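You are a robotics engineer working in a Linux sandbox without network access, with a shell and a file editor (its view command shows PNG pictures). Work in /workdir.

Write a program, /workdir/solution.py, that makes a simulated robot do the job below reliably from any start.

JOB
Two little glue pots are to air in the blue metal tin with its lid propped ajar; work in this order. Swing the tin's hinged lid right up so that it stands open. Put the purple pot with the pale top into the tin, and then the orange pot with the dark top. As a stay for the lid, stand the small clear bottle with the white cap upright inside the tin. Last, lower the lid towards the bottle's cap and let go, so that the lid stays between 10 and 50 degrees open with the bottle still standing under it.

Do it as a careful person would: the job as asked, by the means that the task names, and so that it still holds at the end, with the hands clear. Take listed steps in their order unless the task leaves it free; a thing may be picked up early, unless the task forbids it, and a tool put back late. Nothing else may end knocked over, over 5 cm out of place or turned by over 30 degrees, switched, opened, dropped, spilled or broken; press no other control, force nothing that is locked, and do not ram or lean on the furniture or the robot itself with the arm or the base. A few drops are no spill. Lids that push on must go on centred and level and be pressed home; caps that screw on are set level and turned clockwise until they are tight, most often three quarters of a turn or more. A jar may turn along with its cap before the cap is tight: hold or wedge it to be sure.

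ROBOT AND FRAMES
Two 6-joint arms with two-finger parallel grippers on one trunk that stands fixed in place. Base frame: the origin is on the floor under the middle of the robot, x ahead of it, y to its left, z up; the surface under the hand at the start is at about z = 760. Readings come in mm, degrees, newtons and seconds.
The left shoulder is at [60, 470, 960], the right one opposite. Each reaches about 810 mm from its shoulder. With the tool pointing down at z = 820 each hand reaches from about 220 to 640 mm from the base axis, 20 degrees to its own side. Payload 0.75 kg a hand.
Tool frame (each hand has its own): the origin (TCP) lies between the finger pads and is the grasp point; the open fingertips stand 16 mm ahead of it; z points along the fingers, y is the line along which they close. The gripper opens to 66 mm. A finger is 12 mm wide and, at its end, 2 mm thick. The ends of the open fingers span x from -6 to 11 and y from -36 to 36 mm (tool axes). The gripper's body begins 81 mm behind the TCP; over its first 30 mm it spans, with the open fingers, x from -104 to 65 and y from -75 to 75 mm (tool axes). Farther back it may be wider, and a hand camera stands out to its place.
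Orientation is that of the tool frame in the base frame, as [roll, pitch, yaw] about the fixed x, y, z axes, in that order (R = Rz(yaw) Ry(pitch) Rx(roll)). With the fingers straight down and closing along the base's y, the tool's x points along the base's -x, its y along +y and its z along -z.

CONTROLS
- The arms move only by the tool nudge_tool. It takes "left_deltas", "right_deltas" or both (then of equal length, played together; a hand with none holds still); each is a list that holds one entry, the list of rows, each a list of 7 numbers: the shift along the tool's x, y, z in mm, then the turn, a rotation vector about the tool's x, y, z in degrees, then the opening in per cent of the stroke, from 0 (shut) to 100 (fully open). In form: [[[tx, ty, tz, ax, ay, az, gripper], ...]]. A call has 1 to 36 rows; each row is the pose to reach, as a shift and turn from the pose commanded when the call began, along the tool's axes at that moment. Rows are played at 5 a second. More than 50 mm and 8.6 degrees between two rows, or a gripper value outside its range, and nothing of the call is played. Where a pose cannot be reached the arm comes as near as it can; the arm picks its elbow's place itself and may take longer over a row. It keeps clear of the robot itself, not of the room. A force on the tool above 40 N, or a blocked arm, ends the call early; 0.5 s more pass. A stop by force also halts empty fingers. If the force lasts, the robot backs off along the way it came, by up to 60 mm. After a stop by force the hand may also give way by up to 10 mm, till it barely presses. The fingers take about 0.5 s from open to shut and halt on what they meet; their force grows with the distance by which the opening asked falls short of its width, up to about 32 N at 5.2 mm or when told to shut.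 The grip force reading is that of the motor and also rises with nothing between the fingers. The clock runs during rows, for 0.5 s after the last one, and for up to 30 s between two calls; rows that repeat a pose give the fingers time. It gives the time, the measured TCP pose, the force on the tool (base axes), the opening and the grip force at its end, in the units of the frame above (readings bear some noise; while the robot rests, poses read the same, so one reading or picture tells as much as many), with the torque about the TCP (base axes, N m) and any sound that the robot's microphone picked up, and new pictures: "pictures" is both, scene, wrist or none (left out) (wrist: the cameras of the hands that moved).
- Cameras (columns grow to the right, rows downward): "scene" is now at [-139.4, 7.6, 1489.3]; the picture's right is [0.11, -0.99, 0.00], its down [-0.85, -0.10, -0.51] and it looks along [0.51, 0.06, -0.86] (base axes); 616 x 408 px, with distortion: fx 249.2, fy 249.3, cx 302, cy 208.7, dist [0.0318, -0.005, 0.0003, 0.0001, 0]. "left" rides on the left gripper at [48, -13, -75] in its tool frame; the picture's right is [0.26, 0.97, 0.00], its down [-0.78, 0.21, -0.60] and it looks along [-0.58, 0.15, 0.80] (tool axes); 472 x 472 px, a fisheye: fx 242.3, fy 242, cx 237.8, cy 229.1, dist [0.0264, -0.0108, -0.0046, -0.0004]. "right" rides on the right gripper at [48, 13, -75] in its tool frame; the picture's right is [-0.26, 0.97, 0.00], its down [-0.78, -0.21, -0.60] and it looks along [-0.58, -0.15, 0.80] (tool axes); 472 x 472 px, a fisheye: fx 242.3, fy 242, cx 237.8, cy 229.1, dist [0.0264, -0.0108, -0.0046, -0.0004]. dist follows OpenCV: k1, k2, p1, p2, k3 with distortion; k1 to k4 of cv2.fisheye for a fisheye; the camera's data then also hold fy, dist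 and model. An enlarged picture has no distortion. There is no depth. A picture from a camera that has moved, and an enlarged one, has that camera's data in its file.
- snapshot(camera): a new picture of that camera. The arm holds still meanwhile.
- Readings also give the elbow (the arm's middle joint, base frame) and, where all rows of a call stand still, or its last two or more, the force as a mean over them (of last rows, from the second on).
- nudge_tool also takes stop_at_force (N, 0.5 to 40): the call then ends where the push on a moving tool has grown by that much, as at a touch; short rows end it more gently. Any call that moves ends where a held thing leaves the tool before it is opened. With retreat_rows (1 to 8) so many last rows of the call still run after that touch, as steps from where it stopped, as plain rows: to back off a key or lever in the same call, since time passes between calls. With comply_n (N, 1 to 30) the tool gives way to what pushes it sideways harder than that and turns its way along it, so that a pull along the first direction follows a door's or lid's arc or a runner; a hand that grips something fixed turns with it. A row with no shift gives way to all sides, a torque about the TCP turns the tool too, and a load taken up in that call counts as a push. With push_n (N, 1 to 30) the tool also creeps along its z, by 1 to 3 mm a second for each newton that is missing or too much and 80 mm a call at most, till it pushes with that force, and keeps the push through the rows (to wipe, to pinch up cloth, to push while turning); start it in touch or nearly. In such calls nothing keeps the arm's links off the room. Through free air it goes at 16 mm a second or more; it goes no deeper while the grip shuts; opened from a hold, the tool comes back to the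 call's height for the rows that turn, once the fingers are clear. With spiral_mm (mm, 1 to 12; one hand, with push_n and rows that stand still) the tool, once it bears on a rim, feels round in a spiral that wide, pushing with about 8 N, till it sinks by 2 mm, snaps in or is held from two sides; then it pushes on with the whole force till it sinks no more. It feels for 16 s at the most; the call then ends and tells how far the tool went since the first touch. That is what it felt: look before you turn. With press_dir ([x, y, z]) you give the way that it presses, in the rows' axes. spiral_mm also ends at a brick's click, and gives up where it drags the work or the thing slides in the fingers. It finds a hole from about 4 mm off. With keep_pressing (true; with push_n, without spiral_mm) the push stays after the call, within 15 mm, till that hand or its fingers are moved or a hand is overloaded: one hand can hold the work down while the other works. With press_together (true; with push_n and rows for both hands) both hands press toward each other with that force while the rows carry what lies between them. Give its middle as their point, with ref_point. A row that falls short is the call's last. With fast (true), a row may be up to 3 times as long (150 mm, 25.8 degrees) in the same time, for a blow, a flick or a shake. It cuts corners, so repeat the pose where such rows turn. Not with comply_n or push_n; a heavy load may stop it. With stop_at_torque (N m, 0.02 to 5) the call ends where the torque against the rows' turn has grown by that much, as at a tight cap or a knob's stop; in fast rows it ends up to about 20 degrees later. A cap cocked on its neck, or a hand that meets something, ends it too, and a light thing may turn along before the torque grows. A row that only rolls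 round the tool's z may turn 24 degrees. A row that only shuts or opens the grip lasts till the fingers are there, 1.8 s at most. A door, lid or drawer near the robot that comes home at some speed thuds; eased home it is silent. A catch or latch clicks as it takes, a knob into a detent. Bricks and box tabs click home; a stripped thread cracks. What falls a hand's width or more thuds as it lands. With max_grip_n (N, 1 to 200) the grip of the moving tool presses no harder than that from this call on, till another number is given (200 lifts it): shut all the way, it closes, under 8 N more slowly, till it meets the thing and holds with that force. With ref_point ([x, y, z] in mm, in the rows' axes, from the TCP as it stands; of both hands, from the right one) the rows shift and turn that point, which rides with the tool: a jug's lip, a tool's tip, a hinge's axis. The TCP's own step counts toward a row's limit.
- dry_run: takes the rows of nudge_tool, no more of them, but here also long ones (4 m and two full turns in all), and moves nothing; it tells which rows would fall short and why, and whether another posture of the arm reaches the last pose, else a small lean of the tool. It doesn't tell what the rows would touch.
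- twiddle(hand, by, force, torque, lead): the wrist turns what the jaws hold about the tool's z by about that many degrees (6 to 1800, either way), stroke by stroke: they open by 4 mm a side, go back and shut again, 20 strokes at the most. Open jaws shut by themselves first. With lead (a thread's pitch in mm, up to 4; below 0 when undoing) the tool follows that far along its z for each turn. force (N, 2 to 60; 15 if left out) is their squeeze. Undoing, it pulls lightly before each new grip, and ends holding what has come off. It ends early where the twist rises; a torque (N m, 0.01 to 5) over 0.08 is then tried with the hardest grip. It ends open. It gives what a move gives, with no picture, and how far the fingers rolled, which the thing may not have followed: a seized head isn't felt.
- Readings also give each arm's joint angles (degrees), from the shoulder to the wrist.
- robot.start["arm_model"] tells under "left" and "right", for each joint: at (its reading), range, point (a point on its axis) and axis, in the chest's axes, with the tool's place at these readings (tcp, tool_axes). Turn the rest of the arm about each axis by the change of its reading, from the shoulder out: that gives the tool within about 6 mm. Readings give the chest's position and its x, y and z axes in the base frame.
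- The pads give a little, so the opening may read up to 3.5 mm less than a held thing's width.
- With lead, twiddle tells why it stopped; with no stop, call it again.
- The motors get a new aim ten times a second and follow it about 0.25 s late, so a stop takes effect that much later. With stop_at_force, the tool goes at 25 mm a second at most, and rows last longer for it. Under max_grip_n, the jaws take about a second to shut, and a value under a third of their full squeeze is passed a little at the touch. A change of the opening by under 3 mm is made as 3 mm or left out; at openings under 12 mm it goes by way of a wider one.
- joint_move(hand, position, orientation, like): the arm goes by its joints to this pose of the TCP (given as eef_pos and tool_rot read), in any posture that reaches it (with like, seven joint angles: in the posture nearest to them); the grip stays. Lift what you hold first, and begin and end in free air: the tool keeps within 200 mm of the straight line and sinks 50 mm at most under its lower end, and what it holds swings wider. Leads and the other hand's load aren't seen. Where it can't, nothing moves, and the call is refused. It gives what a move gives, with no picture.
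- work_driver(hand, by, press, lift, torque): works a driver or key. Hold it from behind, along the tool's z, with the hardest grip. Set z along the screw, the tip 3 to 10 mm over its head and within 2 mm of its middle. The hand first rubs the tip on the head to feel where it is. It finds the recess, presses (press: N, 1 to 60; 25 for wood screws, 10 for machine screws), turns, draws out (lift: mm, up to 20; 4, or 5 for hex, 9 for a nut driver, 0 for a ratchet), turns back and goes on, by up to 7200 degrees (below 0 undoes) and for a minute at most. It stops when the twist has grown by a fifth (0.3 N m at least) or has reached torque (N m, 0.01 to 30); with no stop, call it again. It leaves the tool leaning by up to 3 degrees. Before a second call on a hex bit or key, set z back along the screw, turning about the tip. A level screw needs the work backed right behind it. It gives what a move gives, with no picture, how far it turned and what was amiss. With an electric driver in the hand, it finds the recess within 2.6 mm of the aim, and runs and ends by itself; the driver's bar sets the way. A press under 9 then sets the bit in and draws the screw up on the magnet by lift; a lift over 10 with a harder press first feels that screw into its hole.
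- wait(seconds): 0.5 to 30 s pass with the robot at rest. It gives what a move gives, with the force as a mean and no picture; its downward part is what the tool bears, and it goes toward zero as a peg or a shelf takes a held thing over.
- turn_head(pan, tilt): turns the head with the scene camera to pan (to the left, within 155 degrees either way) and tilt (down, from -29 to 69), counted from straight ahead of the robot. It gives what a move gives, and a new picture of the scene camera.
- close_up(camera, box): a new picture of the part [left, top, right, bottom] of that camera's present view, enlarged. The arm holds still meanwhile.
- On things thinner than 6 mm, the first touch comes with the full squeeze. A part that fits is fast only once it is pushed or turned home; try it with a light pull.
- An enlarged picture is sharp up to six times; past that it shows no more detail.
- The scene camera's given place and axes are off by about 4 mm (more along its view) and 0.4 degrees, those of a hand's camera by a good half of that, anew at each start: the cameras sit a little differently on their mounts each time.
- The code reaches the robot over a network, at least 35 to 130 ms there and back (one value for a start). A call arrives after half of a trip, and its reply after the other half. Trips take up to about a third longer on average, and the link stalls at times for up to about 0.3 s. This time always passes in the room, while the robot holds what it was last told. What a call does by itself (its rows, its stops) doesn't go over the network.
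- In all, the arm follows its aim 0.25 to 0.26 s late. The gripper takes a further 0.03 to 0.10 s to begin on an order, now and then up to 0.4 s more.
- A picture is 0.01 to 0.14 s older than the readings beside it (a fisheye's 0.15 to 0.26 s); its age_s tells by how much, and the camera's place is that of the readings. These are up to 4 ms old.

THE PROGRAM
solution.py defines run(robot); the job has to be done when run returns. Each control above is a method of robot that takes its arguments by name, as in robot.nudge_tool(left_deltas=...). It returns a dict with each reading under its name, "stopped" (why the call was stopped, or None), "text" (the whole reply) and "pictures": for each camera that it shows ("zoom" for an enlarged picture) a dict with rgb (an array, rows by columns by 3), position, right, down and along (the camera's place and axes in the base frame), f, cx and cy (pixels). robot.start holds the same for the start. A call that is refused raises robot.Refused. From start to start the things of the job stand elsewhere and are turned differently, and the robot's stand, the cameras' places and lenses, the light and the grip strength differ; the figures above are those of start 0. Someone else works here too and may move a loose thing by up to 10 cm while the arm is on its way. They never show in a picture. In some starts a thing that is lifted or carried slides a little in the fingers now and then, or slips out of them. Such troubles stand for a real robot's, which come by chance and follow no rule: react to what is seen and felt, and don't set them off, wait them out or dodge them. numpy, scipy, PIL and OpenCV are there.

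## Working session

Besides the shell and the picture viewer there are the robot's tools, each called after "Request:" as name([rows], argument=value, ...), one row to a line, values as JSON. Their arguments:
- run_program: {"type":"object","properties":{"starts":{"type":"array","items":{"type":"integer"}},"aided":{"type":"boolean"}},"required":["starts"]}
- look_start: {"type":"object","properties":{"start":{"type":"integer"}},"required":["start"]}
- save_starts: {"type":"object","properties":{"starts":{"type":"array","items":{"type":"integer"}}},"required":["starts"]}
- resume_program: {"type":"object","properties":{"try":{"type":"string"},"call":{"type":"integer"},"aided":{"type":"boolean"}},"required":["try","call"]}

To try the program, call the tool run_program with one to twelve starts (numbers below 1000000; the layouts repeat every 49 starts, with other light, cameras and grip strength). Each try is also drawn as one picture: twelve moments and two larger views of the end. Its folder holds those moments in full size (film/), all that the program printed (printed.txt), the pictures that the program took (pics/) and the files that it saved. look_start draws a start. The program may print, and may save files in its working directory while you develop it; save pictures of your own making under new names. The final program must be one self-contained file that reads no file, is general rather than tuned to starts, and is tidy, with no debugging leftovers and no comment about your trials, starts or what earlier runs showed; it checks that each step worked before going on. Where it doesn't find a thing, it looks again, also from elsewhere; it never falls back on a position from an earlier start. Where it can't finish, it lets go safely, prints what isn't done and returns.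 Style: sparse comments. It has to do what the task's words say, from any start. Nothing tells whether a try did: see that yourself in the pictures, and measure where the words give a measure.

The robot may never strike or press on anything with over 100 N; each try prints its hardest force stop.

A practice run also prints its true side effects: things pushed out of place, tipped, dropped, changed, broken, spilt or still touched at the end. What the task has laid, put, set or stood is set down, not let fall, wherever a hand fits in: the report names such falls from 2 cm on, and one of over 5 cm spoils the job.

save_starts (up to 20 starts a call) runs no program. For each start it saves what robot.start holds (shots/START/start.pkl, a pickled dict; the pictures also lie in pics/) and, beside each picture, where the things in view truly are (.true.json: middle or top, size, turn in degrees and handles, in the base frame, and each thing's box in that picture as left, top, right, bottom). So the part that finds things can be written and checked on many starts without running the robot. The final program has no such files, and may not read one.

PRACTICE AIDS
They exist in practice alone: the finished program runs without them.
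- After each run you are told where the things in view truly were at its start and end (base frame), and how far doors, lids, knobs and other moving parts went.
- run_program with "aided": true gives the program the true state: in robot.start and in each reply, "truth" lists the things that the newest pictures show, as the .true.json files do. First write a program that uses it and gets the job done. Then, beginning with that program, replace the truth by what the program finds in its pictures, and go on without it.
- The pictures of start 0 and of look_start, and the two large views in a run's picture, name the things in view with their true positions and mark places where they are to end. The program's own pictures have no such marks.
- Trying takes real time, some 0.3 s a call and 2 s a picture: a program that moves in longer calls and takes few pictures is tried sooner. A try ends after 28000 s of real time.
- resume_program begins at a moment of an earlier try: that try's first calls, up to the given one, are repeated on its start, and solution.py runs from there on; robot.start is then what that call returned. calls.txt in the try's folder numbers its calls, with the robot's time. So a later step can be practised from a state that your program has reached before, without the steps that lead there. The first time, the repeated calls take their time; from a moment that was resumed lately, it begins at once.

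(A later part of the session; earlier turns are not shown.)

```bash
cd /workdir/dev && ls && wc -l p*.py && cat /tmp/bash_jobs.1000/430f36ab6498/stdout | tail -30
```

```text
a1.py
a2.py
a3.py
a4.py
a5.py
a6.py
bak1
bak2
base0.py
data.py
dev.sh
devwrap.py
e1.py
e2.py
e3.py
e4.py
e5.py
e6.py
e7.py
ed.py
f1.py
f2.py
f3.py
f4.py
f5.py
f6.py
fal.py
g1.py
g2.py
g3.py
g4.py
g5.py
h1.py
h10.py
h11.py
h12.py
h13.py
h14.py
h15.py
h16.py
h17.py
h18.py
h19.py
h2.py
h20.py
h3.py
h4.py
h5.py
h6.py
h7.py
h8.py
h9.py
kin0.py
lib.py
mc.py
mc2.py
mcd.py
mk.sh
mkset.py
old_p5_v1.txt
p1_geom.py
p2_view.py
p3_robot.py
p4_plan.py
p5_job.py
plot.py
reg0.py
replay.py
sets
show.py
sim0.py
sl.py
sw.py
sw2.py
t1.py
t10.py
t11.py
t12.py
t13.py
t14.py
t15.py
t16.py
t17.py
t18.py
t19.py
t2.py
t20.py
t21.py
t3.py
t4.py
t5.py
t6.py
t7.py
t8.py
t9.py
v1.py
v2.py
x_drop.py
x_drop1.py
x_fallen.py
x_slide.py
x_tip.py
  284 p1_geom.py
  481 p2_view.py
  291 p3_robot.py
  328 p4_plan.py
  454 p5_job.py
   17 plot.py
 1855 total
ok 10 yaw 162 at 447,-28 <purple pot 349,-348 gap 232> 15 13s
ok 11 yaw 63 at 420,-81 <purple pot 338,-277 gap 75> 3 5s
ok 12 yaw 173 at 445,-31 <purple pot 532,-327 gap 181> 17 13s
ok 13 yaw -36 at 452,-57 <purple pot 325,-354 gap 212> 3 4s
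ok 14 yaw -171 at 452,-95 <purple pot 516,-300 gap 110> 5 3s
ok 15 yaw 28 at 437,-59 <purple pot 333,-430 gap 176> 3 3s
ok 23 yaw -10 bb6^139 lid1 pT3^117 oT6^129 bT1^197 lid1  74s
ok 24 yaw -25 lid1 pT4^137 oT5^127 bT8^199 lid1  40s
ok 147 yaw -14 at 419,-84 <orange pot 463,-414 gap 208> 6 6s
ok 148 yaw 5 at 436,-54 <orange pot 294,-371 gap 202> 3 5s
ok 149 yaw 0 at 431,42 <orange pot 378,-206 gap 146> 5 5s
ok 150 yaw -96 at 428,-89 <orange pot 437,-278 gap 50> 4 6s
ok 151 yaw 11 at 456,3 <orange pot 432,-232 gap 125> 5 3s
ok 152 yaw -41 at 424,-126 <orange pot 424,-275 gap 11> 6 7s
ok 153 yaw 81 at 424,-164 <orange pot 271,-401 gap 121> 3 5s
ok 154 yaw -12 at 429,-27 <orange pot 436,-400 gap 261> 4 5s
ok 155 yaw 136 at 428,-73 <orange pot 447,-337 gap 75> 8 4s
ok 156 yaw -126 at 459,43 <orange pot 398,-158 gap 62> 6 4s
ok 157 yaw 162 at 447,-28 <orange pot 387,-263 gap 140> 15 14s
ok 158 yaw 63 at 420,-81 <orange pot 438,-452 gap 185> 3 5s
ok 159 yaw 173 at 445,-31 <orange pot 352,-261 gap 137> 6 4s
ok 160 yaw -36 at 452,-57 <orange pot 326,-302 gap 170> 3 5s
ok 161 yaw -171 at 452,-95 <orange pot 409,-446 gap 238> 3 5s
ok 162 yaw 28 at 437,-59 <orange pot 434,-246 gap 61> 4 4s
ok 163 yaw 24 at 445,-104 <orange pot 502,-264 gap 67> 5 5s
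ok 164 yaw 56 at 427,-60 <orange pot 270,-234 gap 95> 3 4s
ok 165 yaw -161 at 471,-52 <orange pot 392,-301 gap 108> 4 3s
ok 166 yaw 13 at 451,-57 <orange pot 392,-295 gap 116> 3 3s
ok 167 yaw -116 at 430,-18 <orange pot 442,-249 gap 65> 4 4s
ok 48 yaw 19 lid1 pT5^129 ob14^77 oT5^135 bT0^190 lid1  119s
```

```bash
cd /workdir/dev && cat p5_job.py
```

```text
class Job:
    """Looks, does the first step that is still open, and looks again."""

    def __init__(self, robot):
        self.robot, self.head = robot, Head(robot)
        self.hands = [Hand(robot, side) for side in ("right", "left")]
        self.things = job_things()
        self.bottle = self.things[-1]
        self.tin = self.home = self.bench = None
        self.way_out, self.loads, self.tries = {}, {}, Counter()

    def prepare(self):
        """Map the bench and learn where cameras and fingertips truly are."""
        for hand in self.hands:
            hand.jump(hand.rest)
        self.head.turn(0, 55)
        tiles = [self.head.zoom_picture(grid([215, 505], [y - 170, y + 170], [BENCH_Z])) for y in (-440, -145, 145, 440)]
        self.bench = BenchMap([self.head.view(tile) for tile in tiles])
        for hand in self.hands:
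            if not (hand.find_bearings(self.bench, 0) or hand.find_bearings(self.bench, 50)):
                raise Trouble(f"the {hand.side} hand could not find its bearings")
        calibrate_scene(self.head, self.hands, self.bench)
        self.bench = BenchMap([self.head.view(tile) for tile in tiles])

    def surroundings(self, without=None):
        known = [thing for thing in self.things if thing.foot is not None]
        back = max([520] + [thing.foot[0] + THING_RADIUS + 8 for thing in known])
        return room_solids(self.home.y, back) + [thing.solid() for thing in known if thing is not without]

    def solids(self, without=None, angle=None):
        return wall_solids(self.tin) + lid_solids(self.tin, angle) + self.surroundings(without)

    def way_to(self, hand, goal, opening=FULL_OPENING, load=None):
        """A clear path. A hand that has got too near to something first rises clear of it."""
        for rise in 0, 30, 80:
            with suppress(Trouble):
                return route(hand, shifted(hand.pose, z=rise), goal, opening, self.solids(), load)[0]
        raise Trouble(f"no clear way for the {hand.side} hand")

    def travel(self, hand, goal):
        hand.follow(self.way_to(hand, goal))

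    def zoom(self, points):
        view = self.head.zoom(points)
        for hand in self.hands:
            for hull in hand.hulls():
                view.hide(hull)
        return view

    def move_tin(self, tin):
        for thing in self.things:
            if thing.in_tin:
                thing.foot = tin.moved_from(self.tin, thing.foot)
        self.tin, self.home = tin, self.home or tin

    def resting_angle(self):
        """The angle of the lowered lid: shut, or lying on the near edge of the bottle's cap."""
        if not self.bottle.in_tin:
            return 0.0
        out = HINGE_Y - self.tin.local(self.bottle.foot[:2])[1] - self.bottle.top_radius
        return float(np.degrees(np.arctan2(TIN_FLOOR_Z + self.bottle.height - HINGE_Z, out)))

    def tin_zoom(self, states, margin):
        corners = [apply(states[0].body(), grid(*TIN_BOX.T))] + [apply(tin.lid(), grid(*LID_BOX.T)) for tin in states]
        return self.zoom(np.concatenate(corners)[:, None] + grid([-margin, margin], [-margin, margin], [0]))

    def tin_candidates(self):
        """Views with guesses of the tin in them, the likeliest first."""
        def guesses(view):
            if not self.tin:
                return sum(shut_tin_guesses(view), [])
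            return states + [guess for state in states[:3] for guess in shifted_tin_guesses(view, state)]

        if self.tin:
            angles = dict.fromkeys([self.tin.angle, self.resting_angle(), LID_OPEN, 0.0, *range(98, 65, -7)])
            states = [replace(self.tin, angle=angle) for angle in angles]
            yield self.tin_zoom(states, 30), states
            view = self.tin_zoom(states, 120)
            yield view, guesses(view)
        for pair in shut_tin_guesses(self.head.whole()):
            yield self.tin_zoom(pair, 50), pair
        if all(hand.is_resting() for hand in self.hands):
            for hand in self.hands:
                hand.follow([(340, 0.35 * hand.rest[1], hand.rest[2] + 40, 0, 20, 0)])
                view = hand.look(self.bench)
                hand.follow([hand.rest])
                yield view, guesses(view)

    def find_tin(self):
        best, most = None, 0.0
        for looks, (view, guesses) in enumerate(self.tin_candidates()):
            for guess in guesses:
                tin, score = fit_distant_tin(view, guess)
                if self.tin:
                    score += 0.06 * tin.is_like(self.tin) - (norm(self.tin.local([tin.x, tin.y])) > 180)
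                if score > most and is_tin_place([tin.x, tin.y]):
                    best, most = tin, score
            LOG("scene tin", best, most)
            if most > (0.8 if looks else 0.85):
                break
        if most < 0.72:
            raise Trouble("the tin was not found")
        self.move_tin(best)

    def check_tin(self, hand):
        """Measure the tin afresh from a hand's camera. Gives how much higher it lies than the hand reckons."""
        view = hand.look(self.bench)
        if hand in self.loads:
            balls = Thing.load(*self.loads[hand])
            view.hide(apply(hand.frame(), (balls[:, None, :3] + 0.7 * balls[:, None, 3:] * grid(*[[-1, 1]] * 3)).reshape(-1, 3)))
        share, tin, rise = fit_near_tin(view, self.tin, hand.frame()[:3, 3])
        LOG("wrist tin", tin, rise, f"all={share:.2f}")
        if share < 0.65:
            raise Trouble("the tin is not where it was")
        self.move_tin(tin)
        return rise

    def spot(self, thing, view, low, high, allowance=0.0):
        """Look for the top of a standing thing within a rectangle, and note its place."""
        floor_z = self.tin.floor_z((low + high) / 2)
        for score, foot in find_tops(view, thing, np.maximum(low, WORK_LOW), np.minimum(high, WORK_HIGH), floor_z):
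            top = foot + [0, 0, thing.height]
            rivals = [other.circles()[-1].mean(0) for other in self.things if other is not thing and other.foot is not None]
            taken = any(norm(view.at_height(rival, top[2]) - top) < 10 for rival in rivals)
            LOG("spot", thing.name, score, foot, taken)
            if score > thing.least_score - allowance and not taken:
                floor_z = self.tin.floor_z(foot[:2])
                thing.foot, thing.tipped = np.r_[view.at_height(top, floor_z + thing.height)[:2], floor_z], 0.0
                return True
        return False

    def spot_closely(self, thing, view, low, high, allowance=0.0):
        """Look for a thing with a hand's camera, whether it stands or has fallen. Gives a place worth a closer look."""
        if self.spot(thing, view, low, high, allowance) and (thing is not self.bottle or thing.adopt(*fit_thing(view, thing, 5))):
            return None
        thing.foot = None
        score, guess = find_fallen(view, thing, np.maximum(low - 60, WORK_LOW), np.minimum(high + 60, WORK_HIGH), self.tin.floor_z)
        LOG("fallen", thing.name, score, guess.foot, guess.tipped, guess.heading)
        return guess.foot if not thing.adopt(score - 0.16, guess) and score > 0.4 else None

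    def check_thing(self, thing, hand, radius):
        """Measure a thing afresh from a hand's camera."""
        before, view = copy(thing), hand.look(self.bench)
        if not ((thing.tipped or thing is self.bottle) and thing.adopt(*fit_thing(view, thing, radius / 2 + 2))):
            self.spot_closely(thing, view, before.foot[:2] - radius, before.foot[:2] + radius, 0.2)
        if thing.foot is None or norm(thing.foot - before.foot) > 1.5 * radius or norm(thing.axis() - before.axis()) > 0.4:
            raise Trouble(f"the {thing.name} is not where it should be")

    def find_from_head(self, thing):
        places = [] if thing.foot is None else [thing.foot[:2]]
        places += [np.array([400, self.home.y + dy]) for dy in sorted((-330, -110, 110, 330), reverse=thing is self.bottle)]
        for place in places:
            low, high = place - [175, 130], place + [175, 130]
            view = self.zoom(grid(*zip(low - 20, high + 20), [BENCH_Z + thing.height]))
            if self.spot(thing, view, low, high) or (thing.foot is not None and self.hidden(thing, view.eye)):
                return True
        return False

    def hidden(self, thing, eye):
        return any(behind_box(box, *(apply(np.linalg.inv(frame), p) for p in ([eye], thing.circles()[-1]))).any()
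                   for frame, box in ((self.tin.body(), TIN_BOX), (self.tin.lid(), LID_BOX)))

    def find_from_hands(self, thing):
        """Look into and behind the tin, and then along the bench."""
        thing.foot = None
        for dx, dy in (0, 0), (40, -190), (40, 190), (-170, 0), (0, -350), (0, 350):
            target = np.array([self.tin.x + dx, self.tin.y + dy, BENCH_Z])
            for reach in 160, 20:
                if target is not None and thing.foot is None:
                    target = self.look_at(thing, target, reach)

    def look_at(self, thing, target, reach):
        hand, pose = viewpoint(self.hands, target, self.solids())
        if hand is None:
            return None
        self.travel(hand, pose)
        view = hand.look(self.bench)
        self.travel(hand, hand.rest)
        return self.spot_closely(thing, view, target[:2] - reach, target[:2] + reach)

    def survey(self):
        """Find the tin, and those things that the scene camera can tell something new about."""
        self.find_tin()
        if self.tin.angle < PROPPED[0] and self.bottle.placed:
            self.bottle.foot, self.bottle.placed = None, False
        for thing in self.things:
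            put_away = thing.in_tin and not (thing is self.bottle and self.tin.angle > 65)
            if thing.foot is None or not (put_away or thing.tipped):
                if not self.find_from_head(thing):
                    self.find_from_hands(thing)
                thing.placed &= thing.in_tin and not thing.tipped

    def choose_swing(self, end, shift):
        for swing in plan_swings(self.hands, self.tin, end, self.surroundings())[:6]:
            if np.isfinite(risks(swing.hand, shifted(swing.pose(self.tin, end), *shift), TAB_WIDTH, self.surroundings())):
                with suppress(Trouble):
                    goal = swing.way_in(self.tin, self.tin.angle)[0]
                    return swing, route(swing.hand, swing.hand.pose, goal, FULL_OPENING, self.solids())[0]
        raise Trouble("no hand can move the lid")

    def pinch_tab(self, end, shift=(0, 0)):
        """Take hold of the lid for a swing to an angle, or a shift. Gives the swing and the tab's seeming rise."""
        swing, path = self.choose_swing(end, shift)
        hand = swing.hand
        LOG("swing", hand.side, swing.flip, swing.tilt, swing.leans[::3], swing.cost)
        hand.follow(path)
        rise = self.check_tin(hand)
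        way = shifted(swing.way_in(self.tin, self.tin.angle), z=rise)
        self.way_out[hand] = way[::-1]
        hand.follow(way[:3], 8)
        rise = (rise + self.check_tin(hand)) / 2
        hand.arrive(shifted(swing.way_in(self.tin, self.tin.angle), z=rise)[2:], 3)
        LOG("at tab", hand.miss())
        hand.grasp(TAB_WIDTH, 15)
        return swing, rise

    def swing_lid(self, end):
        swing, rise = self.pinch_tab(end)
        hand = swing.hand
        try:
            hand.follow(swing.arc(self.tin, end, rise), 7)
            LOG("lid", end, hand.miss(), hand.opening)
        except Trouble:
            hand.bad_poses.append(swing.pose(self.tin, self.tin.angle))
            if hand.held_width and swing.angle(self.tin) < 95:
                hand.follow(swing.arc(self.tin, self.tin.angle, 0), 7)
            raise
        finally:
            angle = swing.angle(self.tin)
            self.way_out[hand] = swing.way_in(self.tin, angle)[::-1]
            self.tin = replace(self.tin, angle=LID_OPEN if angle > 100 else angle if angle > 65 else self.resting_angle())

    def easier_place(self):
        """A place close to the tin's first one where its lid would be much easier to reach, if there is one."""
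        def awkwardness(place):
            tin = replace(self.tin, x=place[0], y=place[1])
            plans = [plan_swings(self.hands, replace(tin, angle=a), b, self.surroundings()) for a, b in ((0, LID_OPEN), (LID_OPEN, 20))]
            return sum(swings[0].cost if swings else 20 for swings in plans)

        def is_free(place):
            return (self.tin.outside_by(feet[:, None] - np.linspace(0, place - here, 5)[1:]) > 35).all()

        here = np.array([self.tin.x, self.tin.y])
        now = awkwardness(here)
        if now < 4.5:
            return None
        feet = np.array([thing.foot[:2] for thing in self.things if thing.foot is not None and not thing.in_tin]).reshape(-1, 2)
        places = [self.home.x, self.home.y] + np.r_[[(0, 0)], TIN_SLIDE * turn(2, np.arange(90, 271, 45))[:, :2, 0]]
        options = [(now - awkwardness(place) - norm(place - here) / 50, place) for place in places if is_free(place)]
        return best_of(options + [(1.0, None)], 1)[0]

    def slide_tin(self, place):
        """Draw the shut tin along by its tab."""
        hand = self.pinch_tab(0.0, place - [self.tin.x, self.tin.y])[0].hand
        start = hand.pose
        try:
            hand.follow([shifted(start, *(place - [self.tin.x, self.tin.y]))], 3)
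        finally:
            dx, dy, _ = hand.frame()[:3, 3] - start[:3]
            self.way_out[hand] = shifted(self.way_out[hand], dx, dy)
            self.move_tin(replace(self.tin, x=self.tin.x + dx, y=self.tin.y + dy))

    def open_lid(self):
        """Swing the lid up; but first move what would then be hard to reach."""
        if not self.tin.angle and self.tries["slide"] < 3 and (place := self.easier_place()) is not None:
            self.tries["slide"] += 1
            LOG("slide", place)
            return self.slide_tin(place)
        for thing in self.things:
            if thing.foot is not None and not thing.in_tin and not self.tries["aside", thing]:
                carries = self.carries(thing)
                if carries and carries[0].leave.feet[2] == BENCH_Z:
                    return self.carry(thing, [carry for carry in carries if carry.leave.feet[2] == BENCH_Z])
        self.tries["swing"] += 1
        self.swing_lid(LID_OPEN - 1)

    def tin_feet(self, thing):
        """Free places on the tin's floor; those for the bottle give a safe angle of the lid."""
        ys = np.arange(-54, 19 if thing is self.bottle else 55, 18)
        return self.free(thing, apply(self.tin.body(), grid(np.arange(-90, 91, 22.5), ys, [TIN_FLOOR_Z])), 48)

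    def bench_feet(self, thing):
        room = 45 + thing.height / 2 * bool(thing.tipped)
        feet = grid(np.arange(230 + room, 525 - room, 40), self.home.y + np.arange(-300, 301, 40), [BENCH_Z])
        by_tab = norm((feet - apply(self.tin.lid(0), [TAB_PINCH]))[:, :2]) < 70 + thing.height * (self.tin.angle < 90)
        return self.free(thing, feet[(self.tin.outside_by(feet[:, :2]) > room) & self.bench.is_bare(feet) & ~by_tab], room + 25)

    def free(self, thing, feet, gap):
        others = [other.foot for other in self.things if other is not thing and other.foot is not None]
        return feet[np.all([norm(feet - foot) > gap for foot in others + [np.zeros(3)]], 0)]

    def carries(self, thing):
        """Ways of getting a thing into the open tin, if need be by way of the bench, the best first.

        A fallen thing is righted by a quarter turn or, where it lies too badly for that, first moved as it lies.
        """
        solids, feet = self.solids(thing, LID_OPEN), self.tin_feet(thing)
        if thing is not self.bottle and self.bottle.foot is not None:
            later = plan_carries(self.hands, self.bottle, self.solids(self.bottle, LID_OPEN), self.tin_feet(self.bottle))
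            kept = later[0].leave.feet if later else apply(self.tin.body(), [(0, -18, TIN_FLOOR_Z)])
            feet = feet[norm(feet - kept) > 48]
        carries, quarters = plan_carries(self.hands, thing, solids, feet), int(thing.tipped + 15) // 90
        for tipped in 90.0 * np.unique([max(quarters - 1, 0), quarters]):
            if min((carry.cost for carry in carries), default=np.inf) > (20 if tipped else 9):
                relays = plan_relays(self.hands, thing, tipped, self.solids(thing), solids, self.bench_feet(thing), feet)
                carries += [replace(relay, cost=relay.cost + 10 * self.tries["aside", thing]) for relay in relays]
        return sorted(carries, key=lambda carry: carry.cost)

    def carry(self, thing, carries):
        """Make the best of these carries that has clear ways."""
        best, least = None, np.inf
        for carry in carries[:8]:
            if carry.cost + 1 < least:
                with suppress(Trouble):
                    hand, over_take, load = carry.hand, carry.take.ways[0], carry.held(thing).load(carry.take.leans)
                    there, _ = route(hand, hand.pose, over_take, FULL_OPENING, self.solids())
                    onward, toll = route(hand, over_take, carry.leave.ways[0], 2 * THING_RADIUS, self.solids(thing), load)
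                    if carry.cost + toll / 300 < least:
                        best, least = (carry, there, onward), carry.cost + toll / 300
        if best is None:
            raise Trouble(f"no hand can move the {thing.name}")
        carry, there, onward = best
        LOG("carry", thing.name, carry.hand.side, carry.cost, carry.take.ways[-1], carry.leave.ways[-1], len(onward), onward[:, 2].max())
        carry.hand.follow(there)
        self.pick_up(thing, carry)
        self.set_down(carry.hand, onward, carry.leave)
        self.tries["aside", thing] += not (thing.in_tin or thing.tipped)

    def put_in(self, thing):
        """A thing that has dropped into the tin is set down afresh, unless it cannot be got at there."""
        if thing.foot is None:
            raise Trouble(f"the {thing.name} was not found")
        self.tries["again", thing] += thing.in_tin
        if thing.in_tin and self.tries["again", thing] > 3 and not (thing is self.bottle and thing.tipped):
            thing.placed = True
        else:
            self.carry(thing, self.carries(thing))

    def pick_up(self, thing, carry):
        hand, take, planned = carry.hand, carry.take, copy(thing)

        def aimed_way(radius):
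            self.check_thing(thing, hand, radius)
            shift = thing.grip_point(thing.foot) - planned.grip_point(planned.foot)
            return take.ways + np.r_[shift, wrap(thing.heading - planned.heading) * (0 < thing.tipped < 135), 0, 0]

        way = aimed_way(12)
        self.way_out[hand] = way[::-1]
        if thing.in_tin:
            hand.release(RELEASE_OPENING)
        hand.follow(way[:-1], 10)
        way = aimed_way(6)
        hand.arrive(way[-2:], 3.5)
        LOG("at thing", hand.miss())
        hand.grasp(2 * THING_RADIUS, thing.grip_force)
        LOG("width", hand.opening)
        thing.foot, thing.tipped, thing.heading, thing.placed = None, carry.tipped, carry.held(planned).heading, False
        self.loads[hand] = thing, take.leans
        hand.follow(way[-2::-1], 8)
        del self.way_out[hand]

    def set_down(self, hand, path, leave):
        thing, foot, before = self.loads[hand][0], leave.feet, self.tin
        hand.follow(path, 15)
        if foot[2] > BENCH_Z:
            try:
                self.check_tin(hand)
            except Trouble:
                self.find_tin()
                if not self.tin.is_like(before):
                    raise
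            foot = self.tin.moved_from(before, foot)
        way = shifted(leave.ways, *(foot - leave.feet))
        self.way_out[hand] = way[::-1]
        hand.touch_down([*way, shifted(way[-1], z=-1)], thing.most_slide)
        LOG("at floor", hand.miss(), hand.opening)
        hand.release(RELEASE_OPENING)
        thing.foot, thing.heading = foot, thing.heading + way[-1, 3]
        self.back_out(hand)
        self.check_thing(thing, hand, 15)
        thing.placed = thing.in_tin

    def put_aside(self, hand):
        """Set down on the bench what a hand still holds."""
        with suppress(Trouble):
            self.find_tin()
        thing, lean = self.loads[hand]
        leaves = stances(hand, replace(thing, heading=hand.pose[3]), self.solids(), self.bench_feet(thing)).leaning(lean)
        for k in np.argsort(leaves.costs + norm((leaves.ways[:, 0] - hand.pose) * POSE_SCALE) / 100)[:1]:
            self.set_down(hand, self.way_to(hand, leaves[k].ways[0], 2 * THING_RADIUS, thing.load(lean)), leaves[k])

    def back_out(self, hand):
        """Leave the way the hand came in. It lets go of the lid, but not of a thing."""
        if not (hand.held_width and hand in self.loads):
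            self.loads.pop(hand, None)
            if hand.grip < 50:
                hand.release(FULL_OPENING if hand.opening > 42 else RELEASE_OPENING)
        way = self.way_out.pop(hand, [])
        if len(way):
            hand.follow(way[norm(way[:, :3] - hand.frame()[:3, 3]).argmin():], 8)
        if hand.grip < 100 and hand not in self.loads:
            hand.release(FULL_OPENING)

    def clear_hands(self):
        for hand in self.hands:
            self.back_out(hand)
            if hand in self.loads:
                self.put_aside(hand)
            if not hand.is_resting():
                self.travel(hand, hand.rest)
                hand.jump(hand.rest)

    def left_to_do(self):
        """The steps that are still open, by name."""
        angle = self.tin.angle if self.tin else 0.0
        waiting = [thing for thing in self.things if not thing.placed]
        steps = {}
        if angle < ((100 if self.tries["swing"] < 3 else 85) if waiting else 65):
            steps["open the lid"] = self.open_lid
        steps |= {f"put the {thing.name} into the tin": partial(self.put_in, thing) for thing in waiting}
        steps["lower the lid onto the bottle"] = lambda: self.swing_lid(self.resting_angle() + 0.8)
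        return steps if waiting or not PROPPED[0] < angle < PROPPED[1] else {}

    def work(self):
        """Go on until all is done or one step has been tried too often."""
        name = None
        while self.tries[name] < MOST_TRIES:
            name = "look round"
            try:
                self.clear_hands()
                self.survey()
                if not self.left_to_do():
                    return
                name, step = next(iter(self.left_to_do().items()))
                LOG("NEXT", name)
                step()
            except (Trouble, ValueError, self.robot.Refused) as trouble:
                print(f"Trying to {name}: {trouble}.")
                for hand in self.hands:
                    hand.bad_poses += [hand.pose] * (not hand.is_resting())
            self.tries[name] += 1
        self.clear_hands()
        self.survey()


def run(robot):
    job = Job(robot)
    try:
        job.prepare()
        job.work()
    except (Trouble, ValueError, robot.Refused) as trouble:
        print(f"Giving up: {trouble}.")
    left = job.left_to_do()
    print(f"Not done: {'; '.join(left)}." if left else f"Done: the lid rests on the bottle, {job.tin.angle:.0f} degrees open.")
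```

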